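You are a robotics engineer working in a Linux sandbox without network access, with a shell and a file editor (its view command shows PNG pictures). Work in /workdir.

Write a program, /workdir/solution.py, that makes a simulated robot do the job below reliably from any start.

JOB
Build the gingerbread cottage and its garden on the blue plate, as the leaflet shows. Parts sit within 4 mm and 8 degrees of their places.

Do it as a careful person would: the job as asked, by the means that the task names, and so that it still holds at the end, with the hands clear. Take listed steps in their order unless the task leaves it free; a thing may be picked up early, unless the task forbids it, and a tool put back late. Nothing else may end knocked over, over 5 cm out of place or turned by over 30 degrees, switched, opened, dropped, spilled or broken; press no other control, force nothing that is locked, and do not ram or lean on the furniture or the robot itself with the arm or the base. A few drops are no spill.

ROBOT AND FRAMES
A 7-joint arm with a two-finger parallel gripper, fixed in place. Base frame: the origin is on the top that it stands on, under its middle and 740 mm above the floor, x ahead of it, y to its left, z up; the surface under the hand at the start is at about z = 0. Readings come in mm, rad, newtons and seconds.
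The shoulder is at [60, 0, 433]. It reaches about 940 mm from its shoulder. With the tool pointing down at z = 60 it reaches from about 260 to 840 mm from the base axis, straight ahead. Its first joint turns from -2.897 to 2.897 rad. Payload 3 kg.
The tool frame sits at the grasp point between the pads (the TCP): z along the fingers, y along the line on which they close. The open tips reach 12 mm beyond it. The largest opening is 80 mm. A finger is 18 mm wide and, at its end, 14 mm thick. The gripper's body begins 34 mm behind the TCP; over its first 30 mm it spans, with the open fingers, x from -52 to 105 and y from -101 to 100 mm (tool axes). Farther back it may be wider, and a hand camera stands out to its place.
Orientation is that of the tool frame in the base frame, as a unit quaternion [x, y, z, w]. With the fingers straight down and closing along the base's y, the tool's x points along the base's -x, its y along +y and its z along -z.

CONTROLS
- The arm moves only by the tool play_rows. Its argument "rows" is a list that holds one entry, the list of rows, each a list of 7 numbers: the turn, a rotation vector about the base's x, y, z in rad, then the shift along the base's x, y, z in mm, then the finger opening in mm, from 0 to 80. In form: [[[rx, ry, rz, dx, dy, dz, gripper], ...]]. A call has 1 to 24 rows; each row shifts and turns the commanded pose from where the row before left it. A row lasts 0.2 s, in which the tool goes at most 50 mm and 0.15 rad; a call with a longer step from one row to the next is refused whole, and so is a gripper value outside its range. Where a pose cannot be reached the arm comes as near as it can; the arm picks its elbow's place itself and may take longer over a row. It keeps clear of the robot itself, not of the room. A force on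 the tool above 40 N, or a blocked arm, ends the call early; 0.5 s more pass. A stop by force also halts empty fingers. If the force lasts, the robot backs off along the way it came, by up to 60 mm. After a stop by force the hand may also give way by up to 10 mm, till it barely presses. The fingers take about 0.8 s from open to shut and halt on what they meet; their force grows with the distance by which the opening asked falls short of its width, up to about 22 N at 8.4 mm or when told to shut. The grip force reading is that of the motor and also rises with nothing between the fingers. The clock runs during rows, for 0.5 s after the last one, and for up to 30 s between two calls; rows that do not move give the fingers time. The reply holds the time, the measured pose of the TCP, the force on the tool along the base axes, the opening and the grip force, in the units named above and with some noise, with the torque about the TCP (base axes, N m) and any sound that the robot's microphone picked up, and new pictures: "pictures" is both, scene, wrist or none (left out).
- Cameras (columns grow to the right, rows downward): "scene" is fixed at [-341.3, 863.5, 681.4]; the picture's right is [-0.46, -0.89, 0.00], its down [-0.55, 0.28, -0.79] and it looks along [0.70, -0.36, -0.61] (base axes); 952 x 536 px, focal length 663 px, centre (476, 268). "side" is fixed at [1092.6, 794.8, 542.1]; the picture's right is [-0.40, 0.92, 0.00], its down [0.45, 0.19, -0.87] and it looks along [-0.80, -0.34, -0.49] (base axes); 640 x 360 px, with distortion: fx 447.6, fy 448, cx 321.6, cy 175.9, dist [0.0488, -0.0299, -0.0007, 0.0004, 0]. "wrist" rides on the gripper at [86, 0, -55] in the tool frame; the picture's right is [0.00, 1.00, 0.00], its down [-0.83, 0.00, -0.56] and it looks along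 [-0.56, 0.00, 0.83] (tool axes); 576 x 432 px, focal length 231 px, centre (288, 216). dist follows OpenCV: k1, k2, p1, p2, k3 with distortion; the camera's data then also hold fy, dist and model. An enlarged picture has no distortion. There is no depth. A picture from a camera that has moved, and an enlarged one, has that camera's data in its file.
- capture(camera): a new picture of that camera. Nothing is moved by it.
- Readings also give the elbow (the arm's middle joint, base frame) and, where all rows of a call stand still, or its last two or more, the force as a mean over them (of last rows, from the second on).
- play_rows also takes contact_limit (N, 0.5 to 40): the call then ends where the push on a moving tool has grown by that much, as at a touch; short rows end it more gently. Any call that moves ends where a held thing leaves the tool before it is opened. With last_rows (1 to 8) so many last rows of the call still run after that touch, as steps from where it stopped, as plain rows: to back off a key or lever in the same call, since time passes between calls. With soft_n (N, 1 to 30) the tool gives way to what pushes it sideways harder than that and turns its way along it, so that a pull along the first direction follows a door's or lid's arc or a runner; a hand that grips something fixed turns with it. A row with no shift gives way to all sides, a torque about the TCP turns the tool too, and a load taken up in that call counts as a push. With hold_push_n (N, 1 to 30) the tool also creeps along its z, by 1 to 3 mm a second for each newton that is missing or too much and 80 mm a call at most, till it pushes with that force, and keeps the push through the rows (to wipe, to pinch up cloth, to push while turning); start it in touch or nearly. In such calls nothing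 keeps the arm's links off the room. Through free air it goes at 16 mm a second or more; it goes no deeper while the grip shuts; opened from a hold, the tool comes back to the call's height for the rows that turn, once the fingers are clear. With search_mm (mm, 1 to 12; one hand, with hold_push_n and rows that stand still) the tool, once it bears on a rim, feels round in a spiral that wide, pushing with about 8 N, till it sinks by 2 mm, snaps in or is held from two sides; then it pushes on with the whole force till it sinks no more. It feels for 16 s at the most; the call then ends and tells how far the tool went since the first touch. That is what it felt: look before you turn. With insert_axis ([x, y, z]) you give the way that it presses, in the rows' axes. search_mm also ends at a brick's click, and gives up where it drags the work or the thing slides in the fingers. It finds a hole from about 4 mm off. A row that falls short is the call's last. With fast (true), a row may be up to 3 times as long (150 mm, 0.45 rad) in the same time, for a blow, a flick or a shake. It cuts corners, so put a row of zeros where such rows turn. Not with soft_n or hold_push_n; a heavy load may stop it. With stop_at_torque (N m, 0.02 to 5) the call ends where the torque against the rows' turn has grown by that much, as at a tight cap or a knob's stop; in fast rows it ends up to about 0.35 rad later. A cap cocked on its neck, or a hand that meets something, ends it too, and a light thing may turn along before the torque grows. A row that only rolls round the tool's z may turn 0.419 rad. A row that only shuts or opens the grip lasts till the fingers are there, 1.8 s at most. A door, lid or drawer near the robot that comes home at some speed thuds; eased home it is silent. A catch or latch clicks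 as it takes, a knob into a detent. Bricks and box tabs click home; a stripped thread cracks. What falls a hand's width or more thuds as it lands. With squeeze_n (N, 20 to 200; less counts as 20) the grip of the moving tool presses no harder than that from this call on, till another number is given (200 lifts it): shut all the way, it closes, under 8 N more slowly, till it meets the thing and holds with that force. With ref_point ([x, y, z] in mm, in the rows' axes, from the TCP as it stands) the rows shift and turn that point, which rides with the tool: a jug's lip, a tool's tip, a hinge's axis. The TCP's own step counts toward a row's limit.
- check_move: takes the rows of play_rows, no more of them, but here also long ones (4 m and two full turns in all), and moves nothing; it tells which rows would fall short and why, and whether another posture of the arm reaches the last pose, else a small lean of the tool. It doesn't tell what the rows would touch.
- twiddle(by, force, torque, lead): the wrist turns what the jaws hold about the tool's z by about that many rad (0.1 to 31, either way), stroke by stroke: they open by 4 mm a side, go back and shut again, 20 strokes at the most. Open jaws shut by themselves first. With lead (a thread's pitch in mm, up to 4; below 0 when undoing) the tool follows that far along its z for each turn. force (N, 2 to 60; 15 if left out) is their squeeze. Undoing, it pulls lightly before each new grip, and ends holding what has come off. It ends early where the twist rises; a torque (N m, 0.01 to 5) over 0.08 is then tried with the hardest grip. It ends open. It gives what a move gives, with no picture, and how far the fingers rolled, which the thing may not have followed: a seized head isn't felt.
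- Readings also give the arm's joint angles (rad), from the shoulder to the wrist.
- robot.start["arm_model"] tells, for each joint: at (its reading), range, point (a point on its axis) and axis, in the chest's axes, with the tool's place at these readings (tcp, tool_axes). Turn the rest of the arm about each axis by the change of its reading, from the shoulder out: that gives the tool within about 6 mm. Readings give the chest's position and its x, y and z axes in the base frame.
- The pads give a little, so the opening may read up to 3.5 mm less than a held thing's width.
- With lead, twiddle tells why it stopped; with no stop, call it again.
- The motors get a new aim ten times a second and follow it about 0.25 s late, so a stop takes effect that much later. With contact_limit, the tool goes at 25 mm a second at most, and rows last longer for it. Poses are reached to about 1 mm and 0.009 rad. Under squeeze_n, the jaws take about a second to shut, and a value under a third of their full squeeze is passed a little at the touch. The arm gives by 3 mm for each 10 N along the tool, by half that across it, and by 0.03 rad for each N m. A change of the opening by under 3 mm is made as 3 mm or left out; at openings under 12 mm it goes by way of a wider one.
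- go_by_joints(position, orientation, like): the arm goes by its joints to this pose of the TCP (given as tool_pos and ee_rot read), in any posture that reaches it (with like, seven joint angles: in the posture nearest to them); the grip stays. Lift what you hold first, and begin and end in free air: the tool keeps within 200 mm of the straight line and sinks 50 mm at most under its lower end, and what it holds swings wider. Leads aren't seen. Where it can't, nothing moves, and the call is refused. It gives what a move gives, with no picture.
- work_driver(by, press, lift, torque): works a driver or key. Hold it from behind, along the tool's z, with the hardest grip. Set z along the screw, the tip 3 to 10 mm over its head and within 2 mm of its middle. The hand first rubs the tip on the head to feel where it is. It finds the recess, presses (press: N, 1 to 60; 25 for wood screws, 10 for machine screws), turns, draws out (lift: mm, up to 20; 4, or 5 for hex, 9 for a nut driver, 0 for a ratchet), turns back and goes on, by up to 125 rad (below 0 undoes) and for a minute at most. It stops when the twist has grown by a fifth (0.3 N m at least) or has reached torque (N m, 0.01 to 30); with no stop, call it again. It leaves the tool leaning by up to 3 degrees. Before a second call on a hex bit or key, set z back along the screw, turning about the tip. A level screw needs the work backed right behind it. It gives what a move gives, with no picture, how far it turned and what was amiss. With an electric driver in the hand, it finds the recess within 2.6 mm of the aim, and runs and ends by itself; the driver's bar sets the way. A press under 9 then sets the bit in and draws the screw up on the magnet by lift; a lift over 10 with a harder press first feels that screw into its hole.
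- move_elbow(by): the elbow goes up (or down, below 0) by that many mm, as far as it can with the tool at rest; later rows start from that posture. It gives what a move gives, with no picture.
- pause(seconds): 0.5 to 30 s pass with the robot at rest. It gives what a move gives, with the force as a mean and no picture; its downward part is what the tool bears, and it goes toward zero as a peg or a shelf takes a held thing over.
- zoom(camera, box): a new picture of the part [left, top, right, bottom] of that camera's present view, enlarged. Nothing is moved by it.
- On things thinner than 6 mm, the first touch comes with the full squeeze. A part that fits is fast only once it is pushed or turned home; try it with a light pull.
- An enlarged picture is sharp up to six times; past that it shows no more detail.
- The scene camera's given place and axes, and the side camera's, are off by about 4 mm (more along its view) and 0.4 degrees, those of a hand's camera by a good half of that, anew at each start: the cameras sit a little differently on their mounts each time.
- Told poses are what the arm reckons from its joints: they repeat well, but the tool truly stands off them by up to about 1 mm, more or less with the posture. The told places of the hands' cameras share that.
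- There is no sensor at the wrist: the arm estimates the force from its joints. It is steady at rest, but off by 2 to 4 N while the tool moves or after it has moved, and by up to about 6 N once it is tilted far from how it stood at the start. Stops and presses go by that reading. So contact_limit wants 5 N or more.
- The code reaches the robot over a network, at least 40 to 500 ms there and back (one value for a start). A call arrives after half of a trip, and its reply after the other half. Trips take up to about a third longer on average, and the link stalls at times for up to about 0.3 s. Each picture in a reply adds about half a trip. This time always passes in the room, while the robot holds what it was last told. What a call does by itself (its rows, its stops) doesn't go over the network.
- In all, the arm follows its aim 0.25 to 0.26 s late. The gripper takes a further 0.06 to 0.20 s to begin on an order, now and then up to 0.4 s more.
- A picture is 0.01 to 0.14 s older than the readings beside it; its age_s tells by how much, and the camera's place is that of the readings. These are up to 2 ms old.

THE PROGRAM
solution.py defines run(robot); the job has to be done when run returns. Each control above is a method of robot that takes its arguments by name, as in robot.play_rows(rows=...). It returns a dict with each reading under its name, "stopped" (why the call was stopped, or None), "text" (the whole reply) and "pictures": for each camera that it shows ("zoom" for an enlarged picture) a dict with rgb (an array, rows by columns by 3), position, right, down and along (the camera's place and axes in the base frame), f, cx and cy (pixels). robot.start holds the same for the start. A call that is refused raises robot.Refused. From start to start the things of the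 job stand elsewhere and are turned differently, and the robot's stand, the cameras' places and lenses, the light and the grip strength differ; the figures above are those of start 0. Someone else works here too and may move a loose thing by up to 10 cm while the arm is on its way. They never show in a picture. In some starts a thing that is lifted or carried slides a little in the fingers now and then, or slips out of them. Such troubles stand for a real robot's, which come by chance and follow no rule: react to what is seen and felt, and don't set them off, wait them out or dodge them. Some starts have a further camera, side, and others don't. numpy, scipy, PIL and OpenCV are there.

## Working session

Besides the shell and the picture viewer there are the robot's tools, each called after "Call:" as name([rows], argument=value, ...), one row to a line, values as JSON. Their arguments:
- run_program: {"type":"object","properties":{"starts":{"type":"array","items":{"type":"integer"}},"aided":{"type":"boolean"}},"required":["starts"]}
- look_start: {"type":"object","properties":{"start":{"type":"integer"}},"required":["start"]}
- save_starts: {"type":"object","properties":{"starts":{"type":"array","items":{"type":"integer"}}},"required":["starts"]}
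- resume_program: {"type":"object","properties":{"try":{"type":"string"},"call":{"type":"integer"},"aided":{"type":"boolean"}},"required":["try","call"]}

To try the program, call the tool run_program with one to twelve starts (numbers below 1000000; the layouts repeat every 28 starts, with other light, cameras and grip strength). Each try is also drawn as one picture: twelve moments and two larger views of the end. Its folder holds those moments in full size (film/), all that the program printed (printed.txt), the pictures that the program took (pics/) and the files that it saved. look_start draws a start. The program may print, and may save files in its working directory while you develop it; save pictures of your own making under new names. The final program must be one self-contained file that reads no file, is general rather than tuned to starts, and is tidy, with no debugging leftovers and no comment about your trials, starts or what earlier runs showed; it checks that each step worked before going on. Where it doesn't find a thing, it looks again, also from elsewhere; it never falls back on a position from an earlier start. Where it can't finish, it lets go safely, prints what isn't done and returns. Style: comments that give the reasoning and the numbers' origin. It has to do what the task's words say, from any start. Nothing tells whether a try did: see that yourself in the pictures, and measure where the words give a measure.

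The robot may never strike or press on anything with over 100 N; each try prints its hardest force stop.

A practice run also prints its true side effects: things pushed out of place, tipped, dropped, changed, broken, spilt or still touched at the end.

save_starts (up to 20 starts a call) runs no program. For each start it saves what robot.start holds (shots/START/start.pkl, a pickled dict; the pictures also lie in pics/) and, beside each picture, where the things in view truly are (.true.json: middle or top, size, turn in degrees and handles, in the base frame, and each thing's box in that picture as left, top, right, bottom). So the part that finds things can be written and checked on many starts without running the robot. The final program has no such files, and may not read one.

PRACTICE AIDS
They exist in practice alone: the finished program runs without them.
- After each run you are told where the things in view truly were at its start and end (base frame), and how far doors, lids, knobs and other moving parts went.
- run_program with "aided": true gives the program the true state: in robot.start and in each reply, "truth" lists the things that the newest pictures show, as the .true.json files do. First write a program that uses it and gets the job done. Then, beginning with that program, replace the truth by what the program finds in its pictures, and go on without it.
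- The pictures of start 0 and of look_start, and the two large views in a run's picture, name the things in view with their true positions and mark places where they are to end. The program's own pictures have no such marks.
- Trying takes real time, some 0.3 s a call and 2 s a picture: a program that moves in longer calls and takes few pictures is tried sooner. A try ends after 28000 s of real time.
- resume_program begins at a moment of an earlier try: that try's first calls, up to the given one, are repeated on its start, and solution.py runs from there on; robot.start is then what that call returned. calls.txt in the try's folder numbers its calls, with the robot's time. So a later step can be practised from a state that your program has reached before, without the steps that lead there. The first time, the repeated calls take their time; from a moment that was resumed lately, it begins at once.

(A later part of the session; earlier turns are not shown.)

```bash
cd /workdir; cat src/p4*.py
```

```text
# ---------------------------------------------------------------------------------------------
# Finding: a great many poses are rated by colours and edges, and the best few are measured.

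# Hue in degrees, saturation and value, as ranges that hold in light and in shade.
COLOURS = {
    "blue": ((180, 280), (0.05, 0.6), (0.4, 1)),
    "white": ((-180, 180), (0, 0.35), (0.45, 1)),
    "cream": ((-180, 180), (0, 0.4), (0.45, 1)),
    "wood": ((24, 58), (0.2, 0.7), (0.4, 1)),
    "ginger": ((12, 30), (0.62, 1), (0.15, 0.9)),
    "window": ((-180, 180), (0, 1), (0.15, 1)),
    "brown": ((3, 28), (0.45, 1), (0.1, 0.55)),
    "fudge": ((14, 36), (0.25, 0.85), (0.45, 1)),
    "orange": ((16, 55), (0.58, 1), (0.5, 1)),
    "red": ((-12, 12), (0.4, 1), (0.3, 1)),
    "pink": ((-50, 0), (0.08, 0.7), (0.25, 1)),
    "green": ((65, 150), (0.25, 1), (0.15, 1)),
}
# Turned by this many degrees, a standing thing looks the same.
PERIODS = {"plate": 360, "rack": 180, "gable": 180, "roof panel": 180, "wall": 180, "chimney": 90,
           "ridge": 180, "tree": 180, "door": 180, "cap": 0, "stem": 0, "gumdrop": 0, "post": 0}
BISCUITS = ("gable", "roof panel", "wall", "tree", "door")
EDGE_POINTS, SKIN_POINTS = 32, 12  # with which a pose is rated in each view


def spread_over(alike, count):
    """So many indices, with a larger share for the items that few others are like."""
    weights = np.cumsum(alike.sum(1).clip(1) ** -0.7)
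    return np.searchsorted(weights, (np.arange(count) + 0.5) / count * weights[-1])


@functools.lru_cache(maxsize=None)
def aspect(shape, azimuth, elevation):
    """Some edge points, their neighbours along the edges and skin points seen from this side.

    Short edges and small patches get more than their share: they fix a long thing's ends.
    """
    eye = shape.middle + apply(turn("z", azimuth) @ turn("y", -elevation), (600, 0, 0))
    edges = np.flatnonzero(shape.lines(eye) == 1)
    skin = np.flatnonzero((shape.normal * unit(eye - shape.skin)).sum(1) > 0.2)
    edges, skin = (some[::len(some) // 300 + 1] for some in (edges, skin))
    edges = edges[~shape.hides(shape.edge[edges], eye)]
    skin = skin[~shape.hides(shape.skin[skin], eye)]
    across = unit(np.cross(shape.tangent[edges], eye - shape.middle))
    edges = edges[spread_over(np.abs(across @ across.T) > 0.9, EDGE_POINTS)]
    skin = skin[spread_over(shape.skin_colour[skin] == shape.skin_colour[skin, None], SKIN_POINTS)]
    points = [shape.edge[edges], shape.edge[edges] + shape.tangent[edges], shape.skin[skin]]
    return (np.vstack(points).astype(np.float32),
            [list(COLOURS).index(colour) for colour in shape.skin_colour[skin]])


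class Clues:
    """A view's maps of colours, of edges, and of the depth of the things known to be in it."""

    def __init__(self, view):
        self.view, self.back = view, inv(product(view.camera))
        hsv = cv2.cvtColor(view.rgb / 255, cv2.COLOR_RGB2HSV)
        self.likeness = np.ones((len(COLOURS), *hsv.shape[:2]), np.float32)
        for likeness, ranges in zip(self.likeness, COLOURS.values()):
            for channel, ((low, high), fade) in enumerate(zip(ranges, (8, 0.12, 0.1))):
                off = hsv[..., channel] - (low + high) / 2
                off = np.abs(off if channel else wrap(off)) - (high - low) / 2
                likeness *= np.clip(1 - off / fade, 0, 1)
        # An edge is a vector at twice its angle. Blurred, clutter cancels and lines remain.
        dx, dy = (cv2.Sobel(view.rgb, cv2.CV_32F, *order) / 4 for order in ((1, 0), (0, 1)))
        power = (dx * dx + dy * dy).sum(2) + 1e-3
        contrast = power / (view.rgb.max(2) / 128 + 0.15)
        self.strength = contrast / (contrast + 25 ** 2)
        self.edges = (np.dstack([(dy * dy - dx * dx).sum(2), -2 * (dx * dy).sum(2)])
                      * (self.strength / power)[..., None])
        self.cover = np.full(hsv.shape[:2], np.inf, np.float32)
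        for body in view.hand:
            self.block(body)

    def block(self, body):
        for solid in body.shape.solids:
            pixels, depth = self.view.project(apply(body.pose, solid))
            if depth.min() > 1 and (pixels.max(0) > 0).all() and (pixels.min(0) < self.view.size).all():
                mask = np.zeros(self.cover.shape, np.uint8)
                cv2.fillConvexPoly(mask, cv2.convexHull(pixels.astype(np.int32)), 1)
                np.minimum(self.cover, depth.max(), out=self.cover, where=mask > 0)

    def blurred(self, image, millimetres, depths):
        spread = millimetres * self.view.f / max(np.median(depths), 50)
        return cv2.GaussianBlur(image, (0, 0), np.clip(spread, 0.5, 12))

    def locate(self, local):
        """For points in the camera's frame: their pixels, those as indices, and if they show."""
        depth = np.maximum(local[..., 2], 1)
        pixels = local[..., :2] * (self.view.f / depth)[..., None] + np.float32(self.view.centre)
        column, line = (np.clip(pixels[..., k], 0, self.view.size[k] - 1) for k in (0, 1))
        index = line.astype(np.int32), column.astype(np.int32)
        shown = (column == pixels[..., 0]) & (line == pixels[..., 1]) & (depth < self.cover[index])
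        return pixels, index, shown


def agreement(edges, directions):
    """From -1 to 1, how clearly the edges found in a picture run in these directions."""
    dx, dy = directions[..., 0], directions[..., 1]
    return ((edges[..., 0] * (dx * dx - dy * dy) + edges[..., 1] * 2 * dx * dy)
            / (dx * dx + dy * dy + 1e-6))


def orientations(period, step=15):
    """Rotations about this far apart, of which none looks like another."""
    angles = [(azimuth, tilt, spin) for tilt in np.arange(0, 181, step)
              for azimuth in np.arange(0, 360, step / (np.sin(np.radians(tilt)) + 1e-9))
              for spin in np.arange(0, max(period, 1), step)]
    return Rotation.from_euler("ZYZ", angles, degrees=True).as_matrix()


def search_step(kind):
    return np.clip(SHAPES[kind].radius / 15, 3, 10)


def grid(centre, half_size, step):
    """Places on the level of a pose, over a rectangle about it."""
    points = np.mgrid[-half_size[0]:half_size[0]:step, -half_size[1]:half_size[1]:step, :1]
    return apply(centre, points.reshape(3, -1).T)


def cloud(bodies):
    return np.vstack([apply(body.pose, np.vstack([body.shape.edge, body.shape.skin[::2]]))
                      for body in bodies])


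class Relief:
    """A map of the height of the bodies, each widened by a margin, out to 1200 from the base."""

    CELL, CELLS = 4, 600

    def __init__(self, bodies, floor, margin):
        points, size = cloud(bodies), 2 * round(margin / self.CELL) + 1
        heights = np.full((self.CELLS, self.CELLS), floor, np.float32)
        np.maximum.at(heights, self.cells(points), points[:, 2])
        self.heights = cv2.dilate(heights, cv2.getStructuringElement(cv2.MORPH_ELLIPSE, (size, size)))

    def cells(self, points):
        return tuple((points[:, :2] / self.CELL + self.CELLS / 2).clip(0, self.CELLS - 1).astype(int).T)

    def under(self, points):
        return self.heights[self.cells(points)]


class Survey:
    """Searches a set of views for things among those that are known."""

    def __init__(self, views, floor, known):
        self.views, self.floor, self.known = views, floor, []
        self.clues = [Clues(view) for view in views]
        self.random = np.random.default_rng(0)
        for body in known:
            self.add(body)

    def add(self, body):
        self.known.append(body)
        for clues in self.clues:
            clues.block(body)

    def ground(self, places):
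        """The height of the mat, or of the plate or a rack where that lies on it."""
        heights = np.full(len(places), self.floor, float)
        for body in self.known:
            if body.shape in (PLATE, RACK):
                board = body.shape.solids[0]
                inside = (np.abs(apply(inv(body.pose), places)) < board.max(0))[:, :2].all(1)
                heights[inside] += np.ptp(board[:, 2])
        return heights

    def promise(self, shape, cores):
        """Inside a thing there are its colours, with edges nearby. Rates sets of such points."""
        shares = np.float32([np.mean(shape.skin_colour == colour) for colour in COLOURS])
        thickness = np.ptp(shape.corners[:, :2], axis=0).min()
        total, count = np.zeros(len(cores)), np.full(len(cores), cores.shape[1] / 6)
        for clues in self.clues:
            local = apply(clues.back, cores)
            _, index, shown = clues.locate(local)
            if shown.any():
                depths = local[shown][:, 2]
                colour = clues.blurred(np.tensordot(shares, clues.likeness, 1), 2 + thickness / 6, depths)
                edges = np.minimum(clues.blurred(clues.strength, 2 + shape.radius / 5, depths), 0.15)
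                total += (np.sqrt(colour * edges)[index] * shown).sum(1)
                count += shown.sum(1)
        return total / count

    def rate(self, shape, poses, blur):
        """The poses' agreement with the views: in edges within blur mm, and in colours."""
        sums = np.zeros((4, len(poses)))
        for clues in self.clues:
            local = (clues.back @ poses).astype(np.float32)
            middles = local[:, :3, :3] @ np.float32(shape.middle) + local[:, :3, 3]
            near = (np.abs(clues.locate(middles)[0] - clues.view.size / 2) < clues.view.size * 0.6).all(1)
            if not near.any():
                continue
            turns, places = local[near, :3, :3], local[near, None, :3, 3]
            eye = unit(-(places @ turns)[:, 0] - shape.middle)
            sides = np.degrees([np.arctan2(eye[:, 1], eye[:, 0]), np.arcsin(eye[:, 2].clip(-1, 1))])
            sides, which = np.unique(np.round((1, 1j) @ sides / 12) * 12, return_inverse=True)
            points, colours = map(np.array, zip(*[aspect(shape, s.real, s.imag) for s in sides]))
            pixels, index, shown = clues.locate(points[which] @ turns.transpose(0, 2, 1) + places)
            edge, skin = np.s_[:, :EDGE_POINTS], np.s_[:, -SKIN_POINTS:]
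            blurred = clues.blurred(clues.edges, blur, middles[near, 2])
            along = agreement(blurred[index[0][edge], index[1][edge]],
                              pixels[:, EDGE_POINTS:-SKIN_POINTS] - pixels[edge])
            likeness = clues.likeness[colours[which], index[0][skin], index[1][skin]]
            sums[:, near] += [(along * shown[edge]).sum(1), shown[edge].sum(1),
                              (likeness * shown[skin]).sum(1), shown[skin].sum(1)]
        # Half a view's worth of misses is added, so that little evidence rates low.
        return sums[0] / (sums[1] + EDGE_POINTS / 2), sums[2] / (sums[3] + SKIN_POINTS / 2)

    def refine(self, shape, frames, tail, size, count):
        """Breeds the best few out of trial frames that lie about size (six numbers) apart.

        The shape's pose is a frame times the tail.
        """
        step, size = max(size[:3]), np.array(size)
        marks = tail @ np.c_[shape.middle + np.diag(np.ptp(shape.corners, axis=0) / 2), np.ones(3)].T
        brood = 4 * np.count_nonzero(size) ** 2 + 4
        for keep, part in ((12, 1), (4, 0.6), (2, 0.4), (1, 0.2), (1, 0)):
            edges, colours = np.hstack([self.rate(shape, some @ tail, max(0.6 * step * part, 0.8))
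                                        for some in np.array_split(frames, len(frames) // 50000 + 1)])
            frames, best = frames[np.argsort(-edges * colours)[:20000]], []
            traits = np.c_[(frames @ marks).reshape(-1, 12), (frames @ tail)[:, :3, 2] * step]
            while len(frames) and len(best) < keep * count:
                best.append(frames[0])
                apart = np.abs(traits - traits[0]).max(1) > 1.6 * step
                frames, traits = frames[apart], traits[apart]
            changes = self.random.standard_t(2, (len(best) * brood, 6)) * size * part * 0.4
            changes[::brood] = 0
            frames = np.repeat(best, brood, 0) @ untwist(changes)
        return best

    def standing(self, kind, places, lift, count):
        """Likely poses of things that stand at these places, lift over the ground."""
        shape, period = SHAPES[kind], PERIODS[kind]
        low, high = shape.corners[:, 2].min(), shape.corners[:, 2].max()
        places = np.c_[places[:, :2], self.ground(places) + lift - low]
        cores = places[:, None] + np.outer(low + (high - low) * np.array([0.4, 0.65, 0.9]), (0, 0, 1))
        yaws = np.array([turn("z", yaw)[:3, :3] for yaw in np.arange(0, max(period, 1), 7.5)])
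        places = places[np.argsort(-self.promise(shape, cores))[:48000 // len(yaws)]]
        frames = frame(np.tile(yaws, (len(places), 1, 1)), np.repeat(places, len(yaws), 0))
        step = search_step(kind)
        return self.refine(shape, frames, np.eye(4), (step, step, 0, 0, 0, min(period, 7.5)), count)

    def fallen(self, kind, places, count):
        """Likely poses of things that lie or lean anyhow, on the ground or on what is known."""
        shape, step, turns = SHAPES[kind], search_step(kind), orientations(PERIODS[kind])
        tops = Relief(self.known, self.floor, shape.radius).under(places)
        middles = np.vstack([np.c_[places[:, :2], np.full(len(places), z)][z < tops + shape.radius]
                             for z in np.arange(self.floor + 4, self.floor + TALLEST + 20, step)])
        middles = middles[np.argsort(-self.promise(shape, middles[:, None]))[:1500]]
        # A thing's lowest corner is neither in the floor nor in the air.
        feet = middles[:, 2:] + (turns[:, 2] @ (shape.corners - shape.middle).T).min(1)
        tops = Relief(self.known, self.floor, shape.radius / 2).under(middles)[:, None]
        where, how = np.nonzero((feet > self.floor - step) & (feet < tops + step))
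        frames, tail = frame(turns[how[:250000]], middles[where[:250000]]), shift(*-shape.middle)
        size = (step, step, step, 12, 12, min(PERIODS[kind], 12))
        return [best @ tail for best in self.refine(shape, frames, tail, size, count)]

    def fits_in(self, part):
        """Whether the part stays out of the floor and of everything that is known."""
        inside = (part.shape.skin - 2 * part.shape.normal)[::len(part.shape.skin) // 300 + 1]
        return (apply(part.pose, part.shape.corners)[:, 2].min() > self.floor - 3
                and all((body.shape.distances(apply(inv(body.pose) @ part.pose, inside)).min(1)
                         < 0).mean() < 0.05 for body in self.known))

    def merit(self, part, match):
        """How well a measured part agrees with the views, or 0 where it is mistaken."""
        (edges,), (colours,) = self.rate(part.shape, part.pose[None], 0.8)
        return match * edges * colours if match > 0.5 and edges > 0.22 and colours > 0.4 else 0

    def examine(self, kind, pose, tilt=0):
        """Measures a proposal, which may also tilt by some degrees. Returns merit and part."""
        part = Part(kind, Pose(pose, (3, 3, 0.5 + tilt, tilt, tilt, min(PERIODS[kind], 3))))
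        sights = [(view, part) for view in self.views]
        others = [body for body in self.known if norm((body.pose - pose)[:3, 3]) > 8]
        match = adjust(sights, part.chain, (2.5, 2, 1.5, 1.2, 1), others)
        return self.merit(part, match), part

    def find(self, kind, count, centre, half_size, anyhow=False):
        """Up to count things of this kind that were not known yet: standing, or anyhow."""
        # A biscuit may stand in a rack or on the mat, so it is first sought half way between.
        lift = RACK_THICKNESS / 2 * (kind in BISCUITS)
        places = grid(centre, half_size, search_step(kind))
        rated = [self.examine(kind, shift(0, 0, z) @ pose)
                 for pose in self.standing(kind, places, lift, count + 3) for z in {-lift, lift}]
        if anyhow:  # with its greater freedom, such a fit has to be clearly the better one
            fits = [self.examine(kind, pose, 4) for pose in self.fallen(kind, places, count + 5)]
            rated += [(0.9 * merit, part) for merit, part in fits]
        found = []
        for merit, part in sorted(rated, key=lambda pair: -pair[0]):
            if merit > 0 and len(found) < count and self.fits_in(part):
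                found.append(part)
                self.add(part)
        if 0 < len(found) < count:  # the others may have been half hidden by these
            found += self.find(kind, count - len(found), centre, half_size, anyhow)
        return found

    def settle(self, part):
        """The part, refitted at the right height if it stands in or beside a rack."""
        rise = self.ground(part.pose[None, :3, 3])[0] - part.pose[2, 3]
        if part.kind in BISCUITS and part.pose[2, 2] > 0.999 and 2 < abs(rise) < RACK_THICKNESS + 2:
            return self.examine(part.kind, shift(0, 0, rise) @ part.pose)[1]
        return part


def sifter(views, part, blockers):
    """A function that rates many poses near the part's present one by its edges and colours."""
    shape, sights = part.shape, []
    for view in views:
        clues, eye = Clues(view), apply(inv(part.pose), view.eye)
        for body in blockers:
            clues.block(body)
        edges = np.flatnonzero(shape.lines(eye))
        edges = edges[~shape.hides(shape.edge[edges], eye)]
        edges = edges[spread_over(shape.direction[edges] == shape.direction[edges, None], 100)]
        skin = np.flatnonzero((shape.normal * unit(eye - shape.skin)).sum(1) > 0.2)
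        skin = skin[::len(skin) // 30 + 1]
        points = [shape.edge[edges], shape.edge[edges] + shape.tangent[edges], shape.skin[skin]]
        colours = [list(COLOURS).index(colour) for colour in shape.skin_colour[skin]]
        blurred = clues.blurred(clues.edges, 0.7 + view.slack.spread[0] / 2, norm(eye))
        sights.append((clues, np.float32(np.vstack(points)), colours, blurred))

    def rate(poses):
        scores = np.zeros(len(poses))
        for clues, points, colours, blurred in sights:
            local = (clues.back @ poses).astype(np.float32)
            pixels, (lines, columns), shown = clues.locate(
                points @ local[:, :3, :3].transpose(0, 2, 1) + local[:, None, :3, 3])
            along = agreement(blurred[lines[:, :100], columns[:, :100]],
                              pixels[:, 100:200] - pixels[:, :100])
            unlike = 1 - clues.likeness[colours, lines[:, 200:], columns[:, 200:]]
            scores += (((np.sqrt(along.clip(0)) - 0.2) * shown[:, :100]).mean(1)
                       - (unlike * shown[:, 200:]).mean(1) / 2)
        return scores

    return rate


DBG=[]
def measure(views, part, link, reach, blockers, inertia=0):
    """Measures one link of a part's chain. Returns the share of the part's edges that match.

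    Unless they match very well, the link's whole reach (six numbers) is searched for a pose
    that is clearly better. With inertia, even a nearby pose has to score that much higher.
    """
    sights, blockers = [(view, part) for view in views], [b for b in blockers if b is not part]
    links, first, spread = [link] + [view.slack for view in views], link.value, link.spread
    place = part.chain.index(link)
    head, tail = product(part.chain[:place]) @ first, product(part.chain[place + 1:])

    def fit(start, freedom=1):
        """Returns a score, which is about 20 for a large part in full view, and the results."""
        link.value = start
        link.loosen(*spread * freedom)
        for view in views:
            view.slack.value = view.slack.guess
        match = adjust(sights, links, blockers=blockers)
        weights, hits = tally(outlines(sights, blockers))
        return weights @ (hits - 0.3), match, [each.value for each in links]

    best = fit(first)
    if inertia:
        still = fit(first, 0.01); DBG[:]=[still[:2],best[:2],twist(inv(first)@best[2][0])]
        best = best if best[0] > still[0] + inertia else still
    if best[1] < 0.85:
        rate, random = sifter(views, part, blockers), np.random.default_rng(0)
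        trials = random.uniform(-1, 1, (10000, 6)) * reach
        for size in (0.06, 0):
            trials = trials[np.argsort(-rate(head @ untwist(trials) @ tail))[:200]]
            trials = np.repeat(trials, 15, 0) + random.normal(0, size, (3000, 6)) * reach
        rivals = []
        while len(trials) and len(rivals) < 4:
            rivals.append(fit(first @ untwist(trials[0])))
            trials = trials[(np.abs(trials - trials[0]) > (3, 3, 3, 5, 5, 5)).any(1)]
        rival = max(rivals, key=lambda result: result[0]); DBG.extend([rival[:2],twist(inv(first)@rival[2][0])])
        best = rival if rival[0] > max(best[0], 0) + 6 and rival[1] > 0.72 else best
    link.spread = spread
    for each, value in zip(links, best[2]):
        each.value = value
    return best[1]
```

```bash
cd /workdir; cat src/p5*.py
```

```text
# ---------------------------------------------------------------------------------------------
# The leaflet's steps.

class Step:
    """A part's seat on its base, and ways there. A way ends with the entry and the release."""

    def __init__(self, kind, seat, ways, base="plate"):
        self.kind, self.seat, self.ways, self.base = kind, seat, ways, base


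def lowered(kind, seat, depth=12, drop=0, base="plate"):
    """Straight down, from 5 over a slot or peg of this depth. The part may drop the last bit."""
    ways = [[shift(0, 0, z) @ seat for z in (depth + 5, end)] for end in sorted({0, drop})]
    return Step(kind, seat, ways, base)


def wall_step(x):
    # A wall has 0.7 to spare at each gable. Turned by 25 degrees it has 2.6, so it goes turned
    # past the gables' slopes, which are 79 high there, and is squared up between them.
    seat = shift(x, HOUSE_Y, 0) @ turn("z", 90)
    stages = ((90, 25), (55, 25), (50, 0), (17, 0), (0, 0))
    return Step("wall", seat, [[shift(0, 0, z) @ seat @ turn("z", yaw) for z, yaw in stages]])


def roof_step(yaw):
    # With a panel held by its faces, the hand would hit the house at the roof's full lean. So
    # the panel is set into the eaves' stops 15 degrees steeper, which puts its inner corner
    # 8 sin 15 = 2.1 up the slope, and the opening fingers lay it down.
    slope = (shift(0, HOUSE_Y, 0) @ turn("z", yaw) @ shift(0, -EAVE[0], EAVE[1])
             @ turn("x", -ROOF_LEAN))
    releases = [slope @ shift(0, 0, up) @ turn("x", steeper) @ shift(0, -4, 0)
                for up, steeper in ((1.5, 0), (2.1, 15))]
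    return Step("roof panel", slope @ shift(0, -4, 0),
                [[shift(0, 0, 15) @ release, release] for release in releases])


def door_step():
    # The roof and the ridge hang over the door's slot, so the door comes in from the front.
    seat = shift(*DOOR_AT, 0)
    return Step("door", seat, [[shift(0, y, z) @ seat for y, z in ((-35, 20), (0, 17), (0, 0))]])


STEPS = ([lowered("gable", shift(0, y, 0)) for y in GABLE_Y]
         + [wall_step(x) for x in (-WALL_X, WALL_X)]
         + [roof_step(yaw) for yaw in (-90, 90)]
         + [lowered("ridge", shift(0, HOUSE_Y, NOTCH_Z) @ turn("z", 90))]
         + [lowered("gumdrop", shift(k * RIDGE_PEG_PITCH, 0, RIDGE_HEIGHT), 9, base="ridge")
            for k in (1, 0, -1)]
         + [lowered("chimney", shift(*CHIMNEY_AT, 0)), door_step()]
         + [lowered("tree", shift(*at, 0)) for at in TREES_AT]
         + [lowered("post", shift(*at, 0), drop=4) for at in POSTS_AT]
         + [lowered("stem", shift(*PEG_AT, 0), 32, drop=15),
            lowered("cap", shift(*PEG_AT, STEM_HEIGHT), 10)])

# A part that cannot go to its seat in one move is stood on the mat and taken anew: upright if
# that can be done, else turned by so many degrees about its y, onto a side or an end.
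SIDES = {"gable": (73.3,), "wall": (90,), "ridge": (90,)}


def stances(kind):
    return [turn("y", tilt) for tilt in (0, *SIDES.get(kind, ()))]


def spins(kind):
    """The turns that leave a part looking the same."""
    return [turn("z", yaw) for yaw in range(0, 360, PERIODS[kind] or 10)]


def misfit(kind, pose):
    """How far a part at this pose is from one at the origin, in mm and in degrees."""
    middle, period = SHAPES[kind].middle, PERIODS[kind]
    tilt = np.degrees(np.arccos(np.clip(pose[2, 2], -1, 1)))
    yaw = (heading(pose[:, 0]) + period / 2) % period - period / 2 if period else 0
    return norm(apply(pose, middle) - middle), np.hypot(tilt, yaw)


# ---------------------------------------------------------------------------------------------
# The ways to hold the parts.

class Grip(NamedTuple):
    width: float
    pose: np.ndarray  # of the tool in the part's frame
    cost: float


def grips(width, pads, leans, yaws=(0,), cost=0.0):
    """Grips from above a frame that has the pads' middle, where their grooves cross, as origin.

    The fingers close along its yawed y and lean about that; a positive lean raises the camera.
    """
    return [Grip(width, pads @ turn("z", yaw) @ DOWN @ turn("y", lean) @ shift(0, 0, -3),
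                 cost + abs(lean) / 40) for yaw in yaws for lean in leans]


def lying(width, x, z, thickness=8, slant=0):
    """Grips on a part that lies on its face or side; the fingers close along its slanted x.

    The finger tips stay 1.5 over the ground, and the hand leans as far as it can down there,
    so that it can still keep off the ground when the part stands.
    """
    pads = shift(x, min(0, thickness / 2 - 11.8), z) @ turn("y", slant) @ turn("x", 90)
    return grips(width, pads, (0, -24, 36), (90, 270), cost=3)


# The first grips of each kind take it as deep as the hand has room, so that it may slide a bit.
GRIPS = {
    "gable": (grips(8, shift(0, 0, 78), (0, 20, -20))
              + grips(8, shift(31, 0, 72), [36], cost=2)
              + grips(8, shift(31, 0, 72), [-36], [180], cost=2)
              + lying(7.4, 69.8, 70.4, slant=40) + lying(7.4, -69.8, 70.4, slant=-40)),  # stops
    "wall": (grips(8, shift(0, 0, 52), [-10]) + grips(8, shift(0, 0, 59), (0, -20, 20), cost=1)
             + grips(8, shift(27, 0, 55), [45], cost=2)
             + grips(8, shift(27, 0, 55), [-45], [180], cost=2)
             + lying(76.6, 0, 52) + lying(66, 0, 33, slant=90)),
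    "roof panel": (grips(8, shift(0, 0, 46), (0, 20, -20))
                   + grips(8, shift(0, 0, 52), (0, 20, -20), cost=1) + lying(58, 0, 29, slant=90)),
    "ridge": (grips(12, shift(0, 0, 23), [0]) + grips(12, shift(0, 0, 13), (-24, 36), cost=3)
              + lying(20, 18, 10, 18, slant=90) + lying(20, -18, 10, 18, slant=90)),
    "gumdrop": grips(17.1, shift(0, 0, 11), [0]) + lying(17.1, 0, 8, 18),
    "chimney": grips(19.45, shift(0, 0, 103), (0, 20, -20)) + lying(19.45, 0, 75, 22),
    "door": grips(30, shift(0, 3.5, 37), (46, 50, 55), [90]) + lying(30, 0, 37),
    "tree": grips(8, shift(0, 0, 59), (0, -20, 20)) + lying(36, 0, 43) + lying(24, 0, 63),
    "post": grips(12, shift(0, 0, 33), (-15, 45, -45)) + lying(12, 0, 35, 12),
    "stem": grips(19.45, shift(0, 0, 12.5), (35, 45)) + lying(19.45, 0, 17, 20),
    "cap": grips(35.1, shift(0, 0, 12), (0, -15, 35, 45)) + lying(35.1, 0, 8, 36),
}
HEAVY = ("gable", "wall", "roof panel", "chimney")  # these creep in a pinch of under 2.5 N
HOVER = 60    # this far back from a grasp, the wrist camera has the part in its middle
RETREAT = 45  # this far back, the fingers are clear of the deepest grip


def wide(grip):
    """The opening with which the fingers go down beside a part."""
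    return min(80, grip.width + 14)


def slack(kind, grip):
    """The opening with which the fingers let a part go."""
    return min(80, grip.width + {"roof panel": 16, "ridge": 6, "chimney": 12}.get(kind, 8))


def swing(start, end):
    """A small cost for the turn between two tool poses: all else being equal, short is better."""
    return abs(wrap(heading(start[:, 1]) - heading(end[:, 1]))) / 300


class Room:
    """The things that the arm and its load have to keep clear of."""

    def __init__(self, arm, bodies, floor):
        self.arm, self.floor, self.points = arm, floor, cloud(bodies)
        self.tree, self.relief = KDTree(self.points[::10]), Relief(bodies, floor, 16)

    def gap(self, tool, opening):
        """The least gap between the arm and the things or the floor, counted up to 8."""
        # The forearm is taken as balls of radius 60. Toward the wrist it bends 70 to a side.
        elbow = self.arm.high_elbow(tool)
        wrist, flange = self.arm.wrist(tool, elbow), apply(tool, (0, 0, -WRIST_BACK))
        aside = 70 * unit(np.cross(wrist - flange, tool[:3, 2]))
        spine = np.vstack([flange, *(np.linspace(elbow, wrist + k * aside, 8) for k in (-1, 0, 1))])
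        tips = apply(tool, box((-5, 5), (-opening / 2 - 14, opening / 2 + 14), [12]))
        gap = min(8, self.tree.query(spine)[0].min() - 60, spine[:, 2].min() - self.floor - 60,
                  apply(tool, HAND.corners)[:, 2].min() - self.floor,
                  tips[:, 2].min() - self.floor + 3)  # a tip may all but touch the mat
        if gap < 0:
            return gap
        local = apply(inv(tool), self.points[(np.abs(self.points - tool[:3, 3]) < 220).all(1)])
        body = local[(local[:, 2] < -27) & (np.abs(local[:, :2]) < 116).all(1)]
        local[:, 1] = np.abs(local[:, 1]) - opening / 2
        finger = local[(np.abs(local - (0, 13, -12)) < (19, 21, 33)).all(1)]
        return min(HAND.distances(body).min(initial=gap), FINGER.distances(finger).min(initial=gap))

    def cost(self, tools, opening):
        """Rates tool poses: about 1 where a margin gets thin, and infinite where it is gone."""
        lean = np.degrees(np.arccos(min(1, *(-tool[2, 2] for tool in tools))))
        if lean > 75:
            return np.inf
        postures = np.abs([self.arm.posture(tool) for tool in tools])
        fold, (stretch, roll) = postures[:, 0].min(), postures.max(0)
        if fold < FULL_FOLD or stretch > FULL_STRETCH - 1 or roll > FULL_ROLL - 8:
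            return np.inf
        gap = 8
        for tool in tools:
            gap = min(gap, self.gap(tool, opening))
            if gap < -1:  # the measurements' own error
                return np.inf
        return (((8 - gap) / 5) ** 4 + (lean / 42) ** 4 + np.exp((stretch - FULL_STRETCH + 20) / 20)
                + np.exp((FULL_FOLD + 40 - fold) / 25) + np.exp((roll - FULL_ROLL + 25) / 12))

    def grasps(self, part, grip):
        """Pairs of a cost and a tool pose in the part's frame, for taking it with this grip."""
        rated = [(self.cost([part.pose @ grasp @ shift(0, 0, -back) for back in (0, 25, HOVER)],
                            wide(grip)), grasp)
                 for grasp in (spin @ grip.pose for spin in spins(part.kind))]
        return [pair for pair in rated if pair[0] < np.inf]

    def routes(self, step, base, grasp, opening):
        """Pairs of a cost and a way on the base, for a part that has the tool at this grasp."""
        rated = []
        for (number, way), spin in itertools.product(enumerate(step.ways), spins(step.kind)):
            route = [pose @ spin for pose in way]
            tools = [base @ pose @ grasp for pose in (*route[::-1], shift(0, 0, 30) @ route[0])]
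            rated.append((self.cost(tools, opening) + number, route))
        return [pair for pair in rated if pair[0] < np.inf]

    def over(self, tools, load):
        """The poses, raised till the hand and the load's points pass 30 over all that is near."""
        points = np.vstack([HAND.edge[::4], box((-9, 9), np.linspace(-55, 55, 8), [12]), load])
        needed = []
        for tool in tools:
            placed = apply(tool, points)
            needed.append(tool[2, 3] + max(0, 30 + (self.relief.under(placed) - placed[:, 2]).max()))
        # The way rises early, sinks late, and has no dips.
        needed = maximum_filter1d(needed, 3)
        heights = np.minimum(np.maximum.accumulate(needed), np.maximum.accumulate(needed[::-1])[::-1])
        return [at_height(tool, height) for tool, height in zip(tools, heights)]
```

```bash
cd /workdir; sed -n 1,290p src/p6*.py
```

```text
# ---------------------------------------------------------------------------------------------
# Keeping track of the things on the table.

MAT_TOP = 8            # over the table, which the task puts at about z = 0
MAT_HALF = (470, 250)  # the area about the plate in which parts are sought: the mat and more
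LEAFLET_TOP = 285      # the leaflet stands behind the mat, and only the high views pass it
HOME_HEIGHT = 260      # the hand waits this high over the plate, 110 over the finished house
SEATED = (3.2, 6.5)    # the task's 4 mm and 8 degrees, less the error of measuring them


class Trouble(Exception):
    """Something did not go as it should."""


def loose_part(kind, pose):
    """A part whose first link has level axes, so that its height and tilt can be held fast."""
    if not PERIODS[kind] and pose[2, 2] < 0.9:  # a round part is spun till its x is level
        pose = pose @ turn("z", heading(pose[2]) + 90)
    level = shift(*apply(pose, SHAPES[kind].middle))
    return Part(kind, Pose(level), Pose(inv(level) @ pose))


class Table:
    """Knows where the plate and the parts are, and moves the arm among them."""

    def __init__(self, robot):
        self.arm = Arm(robot)
        self.stand, self.plate = Body(STAND), Part("plate", Pose(np.eye(4)))
        self.loose, self.built = [], {}  # built parts are kept under their steps

    @property
    def things(self):
        return [self.stand, self.plate, *self.loose, *self.built.values()]

    @property
    def floor(self):
        return self.plate.pose[2, 3] - PLATE_THICKNESS

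    def base(self, step):
        return next((part for part in self.built.values() if part.kind == step.base), self.plate)

    def room(self, without=None):
        bodies = [thing for thing in self.things if thing is not without]
        return Room(self.arm, bodies + [Body(LEAFLET, *self.plate.chain)], self.floor)

    def missing(self, kind):
        needed = 2 if kind == "rack" else sum(step.kind == kind for step in STEPS)
        return needed - sum(part.kind == kind for part in self.things[2:])

    def raised(self, pose):
        """This pose, or one over it at which the hand passes over any part."""
        points = apply(pose, np.vstack([HAND.corners, box((-9, 9), (-55, 55), [12])]))
        return shift(0, 0, max(0, self.plate.pose[2, 3] + TALLEST + 15 - points[:, 2].min())) @ pose

    def go(self, *waypoints, **options):
        arm = self.arm
        if arm.away(waypoints[-1]) > 0.3 and arm.move(*waypoints, **options):
            raise Trouble(arm.stopped)
        if arm.away(waypoints[-1]) > 4:
            raise Trouble("the arm fell short")

    def go_home(self):
        """Goes up and over the plate, and sorts the arm out if it has wound itself up."""
        arm, middle = self.arm, self.plate.pose[:3, 3]
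        # At this yaw the last joint is in the middle of its range.
        home = shift(*middle[:2], HOME_HEIGHT) @ turn("z", arm.bearing(middle) + 45) @ DOWN
        if arm.away(home) > 4 and arm.move(self.raised(arm.pose), home):
            raise Trouble(arm.stopped)
        if arm.away(home) > 4 or np.abs(arm.angles[[2, 4]]).max() > 0.6:
            if arm.away(self.raised(arm.pose)) > 10:
                raise Trouble("the arm cannot rise")
            arm.untwine(home)

    def find_plate(self):
        """Seeks the plate from high up, all round the robot, and confirms it from over it."""
        arm = self.arm
        self.go(at_height(arm.pose, max(arm.pose[2, 3], LEAFLET_TOP + 95)))
        first, places = arm.pose, grid(np.eye(4), (900, 900), search_step("plate"))
        for swing in (0, 35, -35, -90, 90):
            if swing:
                arm.move(shift(*arm.shoulder) @ turn("z", swing) @ shift(*-arm.shoulder) @ first)
            survey = Survey([arm.look("scene"), arm.look("wrist")], MAT_TOP, [self.stand])
            for rough in survey.standing("plate", places, 0, 2):
                middle, corners = rough[:3, 3], apply(rough, PLATE.corners)
                above = viewpoint(middle, arm.bearing(middle) - 60, LEAFLET_TOP + 115)
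                if not arm.reaches(above) or arm.move(above):
                    continue
                scene = arm.look("scene", corners, 40)
                survey = Survey([arm.look("wrist", corners, 50)], MAT_TOP, [])
                for plate in survey.find("plate", 1, rough, (60, 60)):
                    self.plate.chain[0].value = plate.pose
                    if self.calibrate() > 0.6:
                        sights = [(scene, self.plate)]
                        hunt(sights, arm.scene, 25)
                        adjust(sights, [arm.scene], (5, 4, 3, 2, 2, 1.5, 1, 1))
                        return
        raise Trouble("the plate was not found")

    def calibrate(self):
        """Fits the plate and the wrist camera to views from several sides and of the fingers."""
        arm, plate = self.arm, self.plate
        middle, corners = plate.pose[:3, 3], apply(plate.pose, PLATE.corners)
        views = []
        for yaw, *station in [(-60, 230, 0.5, 0), (-60, 200, -0.1, 25), (30, 200, 0.1, 0),
                              (120, 230, 0.9, -20), (170, 230, 0.2, 0)]:
            arm.move(viewpoint(middle, arm.bearing(middle) + yaw, *station))
            views.append(arm.look("wrist", corners, 0))
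        sights = [(view, plate) for view in views]
        links = [plate.chain[0].loosen(5, 5, 3, 0.1, 0.1, 2), arm.mount]
        links += [view.tool.loosen(0.3, 0.3, 0.3, 0.02, 0.02, 0.02) for view in views]
        adjust(sights, links, (5, 5, 4, 3, 2, 2))
        # The plate alone cannot tell how far along the tool the camera sits; the fingers can.
        fingers = []
        for opening, sides in ((80, [(40, 55), (-55, -40)]), (30, [(-30, 30)])):
            arm.grip(opening)
            for side in sides:
                view = arm.look("wrist", apply(arm.pose, box((-9, 9), side, (-8, 12))), 6)
                fingers += [(view, finger) for finger in view.fingers]
        spread, arm.mount.spread = arm.mount.spread, np.array([1.0, 2, 3, 0, 0, 0])
        hunt(fingers, arm.mount, 5)
        adjust(fingers, [arm.mount], (1.5, 1, 1))
        arm.mount.spread = spread
        match = adjust(sights + fingers, links, (3, 2, 1.5, 1, 1, 0.7))
        # From now on the plate may seem to move only by the arm's own error.
        plate.chain[0].loosen(1, 1, 0.5, 0.05, 0.05, 0.3)
        return match

    def follow_plate(self):
        """Seeks the plate about its last place, and tells whether someone has moved it."""
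        link, views = self.plate.chain[0], [self.arm.look("wrist"), self.arm.look("scene")]
        for plate in Survey(views, self.floor, []).find("plate", 1, link.value, (120, 120)):
            if norm(twist(inv(link.value) @ plate.pose)) > 5:
                link.value = link.guess = plate.pose
                return True
        return False

    def views_of(self, centre, half_size, yaws):
        """Views of an area from the wrist at these yaws off the arm's bearing, and the scene's."""
        arm, middle, views = self.arm, centre[:3, 3], []
        area = apply(centre, box(*np.outer(half_size, (-1, 1)), (0, 40)))
        self.go(self.raised(arm.pose))
        for yaw in yaws:
            poses = [viewpoint(middle, arm.bearing(middle) + yaw, 320, slant)
                     for slant in (0.45, 0.1, 0.8)]
            pose = next((pose for pose in poses if arm.reaches(pose)), None)
            if pose is not None and not arm.move(pose):
                views.append(arm.look("wrist", area, 0))
        return views + [arm.look("scene", area, 30)]

    def file(self, kind, pose):
        """Notes a measured part as built if it sits in an open seat, and else as loose."""
        for step in STEPS:
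            base = self.base(step)
            if step.kind == kind and step not in self.built and base.kind == step.base:
                on_base = inv(base.pose) @ pose
                if np.less(misfit(kind, inv(step.seat) @ on_base), SEATED).all():
                    self.built[step] = Part(kind, *base.chain, Pose(on_base))
                    return
        self.loose.append(loose_part(kind, pose))

    def forget(self, part):
        self.loose = [other for other in self.loose if other is not part]
        self.built = {step: other for step, other in self.built.items() if other is not part}

    def remeasure(self, part, views):
        """Measures a known part. A loose one can only have moved on the level."""
        spin = 3 * bool(PERIODS[part.kind] or part.pose[2, 2] < 0.9)
        if part in self.loose:
            link, reach = part.chain[0].loosen(4, 4, 0.4, 0.2, 0.2, spin), (8, 8, 0, 0, 0, 2 * spin)
        else:  # in its slot a part can lean by 10 degrees
            link, reach = part.chain[-1].loosen(1.5, 1.5, 1.5, 2, 2, spin), (5, 5, 8, 11, 11, spin)
        return measure(views, part, link, reach, self.things)

    def review(self, views):
        """Files anew the parts that these views show well, and forgets those that have gone."""
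        # Each view may be off by the arm's own error.
        links = [view.slack.loosen(0.5, 0.5, 0, 0, 0, 0) for view in views] + self.plate.chain
        if adjust([(view, self.plate) for view in views], links, blockers=self.things) < 0.45:
            self.follow_plate()
        for part in self.things[2:]:
            lines = outlines([(view, part) for view in views], self.things)
            if sum(len(line.chosen) for line in lines) > 0.8 * len(part.shape.edge):
                match = self.remeasure(part, views)
                self.forget(part)
                if not match < 0.5:
                    self.file(part.kind, part.pose)

    def seek(self, views, centre, half_size, anyhow):
        """Adds the missing parts that the views show, large ones first, and then the racks."""
        survey, found = Survey(views, self.floor, self.things), []
        for kind in sorted(GRIPS, key=lambda kind: -SHAPES[kind].radius) + ["rack"]:
            if self.missing(kind):
                found += survey.find(kind, self.missing(kind), centre, half_size,
                                     anyhow and kind != "rack")
        racks_known = sum(body.shape is RACK for body in survey.known) == 2
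        for part in found:
            self.file(part.kind, (survey.settle(part) if racks_known else part).pose)

    def survey_mat(self, swing, anyhow):
        """Looks at the mat's left, middle and right, each from three sides."""
        views, yaws = [], [swing + yaw for yaw in (60, 0, -60)]
        for x in (-280, 0, 280):
            views += self.views_of(self.plate.pose @ shift(x, -25, 0), (150, 165), yaws)
            yaws.reverse()
        self.seek(views, self.plate.pose, MAT_HALF, anyhow)
        # The parts stand far apart and at several heights, which fixes the scene camera well.
        sights = [(view, thing) for view in views for thing in self.things[1:]
                  if self.arm.scene in view.camera]
        adjust(sights, [self.arm.scene], (3, 2, 1.5, 1, 1), self.things)

    def survey_spot(self, place):
        """Checks what stands about a place, and seeks there whatever is missing."""
        self.go_home()
        centre = shift(*place[:2], self.floor)
        views = self.views_of(centre, (130, 130), (70, 10, -50))
        self.review(views[:-1])
        self.seek(views, centre, (150, 150), anyhow=True)

    def find_parts(self):
        """Surveys the mat, each time from other sides, till no part is missing."""
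        for swing, anyhow in ((0, len(self.things) > 2), (25, True), (-25, True)):
            if any(map(self.missing, GRIPS)):
                self.go_home()
                self.survey_mat(swing, anyhow)


# ---------------------------------------------------------------------------------------------
# Building.

class Load:
    """A held part: its grip, and its slide in the fingers since the grasp."""

    def __init__(self, kind, grip, slide):
        self.kind, self.grip = kind, grip
        self.slide = Pose(slide, (2, 0.3, 2, 1, 3, 1))  # the pads leave it free in their plane

    def part(self, tool):
        return Part(self.kind, tool, self.slide, Pose(inv(self.grip.pose)))

    @property
    def grasp(self):
        """The tool's pose in the part's frame."""
        return self.grip.pose @ inv(self.slide.value)


class Builder(Table):
    def __init__(self, robot):
        super().__init__(robot)
        self.load, self.random = None, np.random.default_rng(0)
        self.trail = []   # the poses by which the hand came down among the things
        self.spot = None  # where the last thing was done

    def holds(self):
        return self.load and self.arm.force > 0.5 and self.arm.width > self.load.grip.width - 3.5

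    def go(self, *waypoints, **options):
        for _ in range(4):
            try:
                return super().go(*waypoints, **options)
            except Trouble as trouble:
                # A light grip can be taken for a lost one, and then the move goes on.
                if not ("left the tool" in str(trouble) and self.holds()):
                    raise
                waypoints = waypoints[np.argmin([self.arm.away(pose) for pose in waypoints]):]
        raise Trouble("the grip is unsure")

    def go_in(self, pose, speed):
        """Goes on among the things, ready to stop at a touch."""
        self.trail.append(self.arm.pose)
        self.go(pose, speed=speed, contact_limit=10)

    def go_back(self):
        while self.trail:
            self.arm.move(self.trail.pop(), speed=15)

    # -- Choosing -------------------------------------------------------------------------------

    def rests(self, kind, turned, room, near):
        """Steps that stand a part, turned like this, on free spots of the mat near a place."""
        shape = SHAPES[kind]
        turned = frame(turned[:3, :3]) @ shift(*-shape.middle)
        turned = shift(0, 0, -PLATE_THICKNESS - apply(turned, shape.corners)[:, 2].min()) @ turned
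        rated = []
        for x, y, yaw, luck in self.random.uniform((-390, -165, 0, 0), (390, 135, 360, 300), (600, 4)):
            rest = shift(x, y, 0) @ turn("z", yaw) @ turned
            pose = self.plate.pose @ rest
            if (350 < norm((pose[:3, 3] - self.arm.shoulder)[:2]) < 680  # the arm works freely there
                    and room.relief.under(apply(pose, shape.edge)).max() < self.floor + 1):
```

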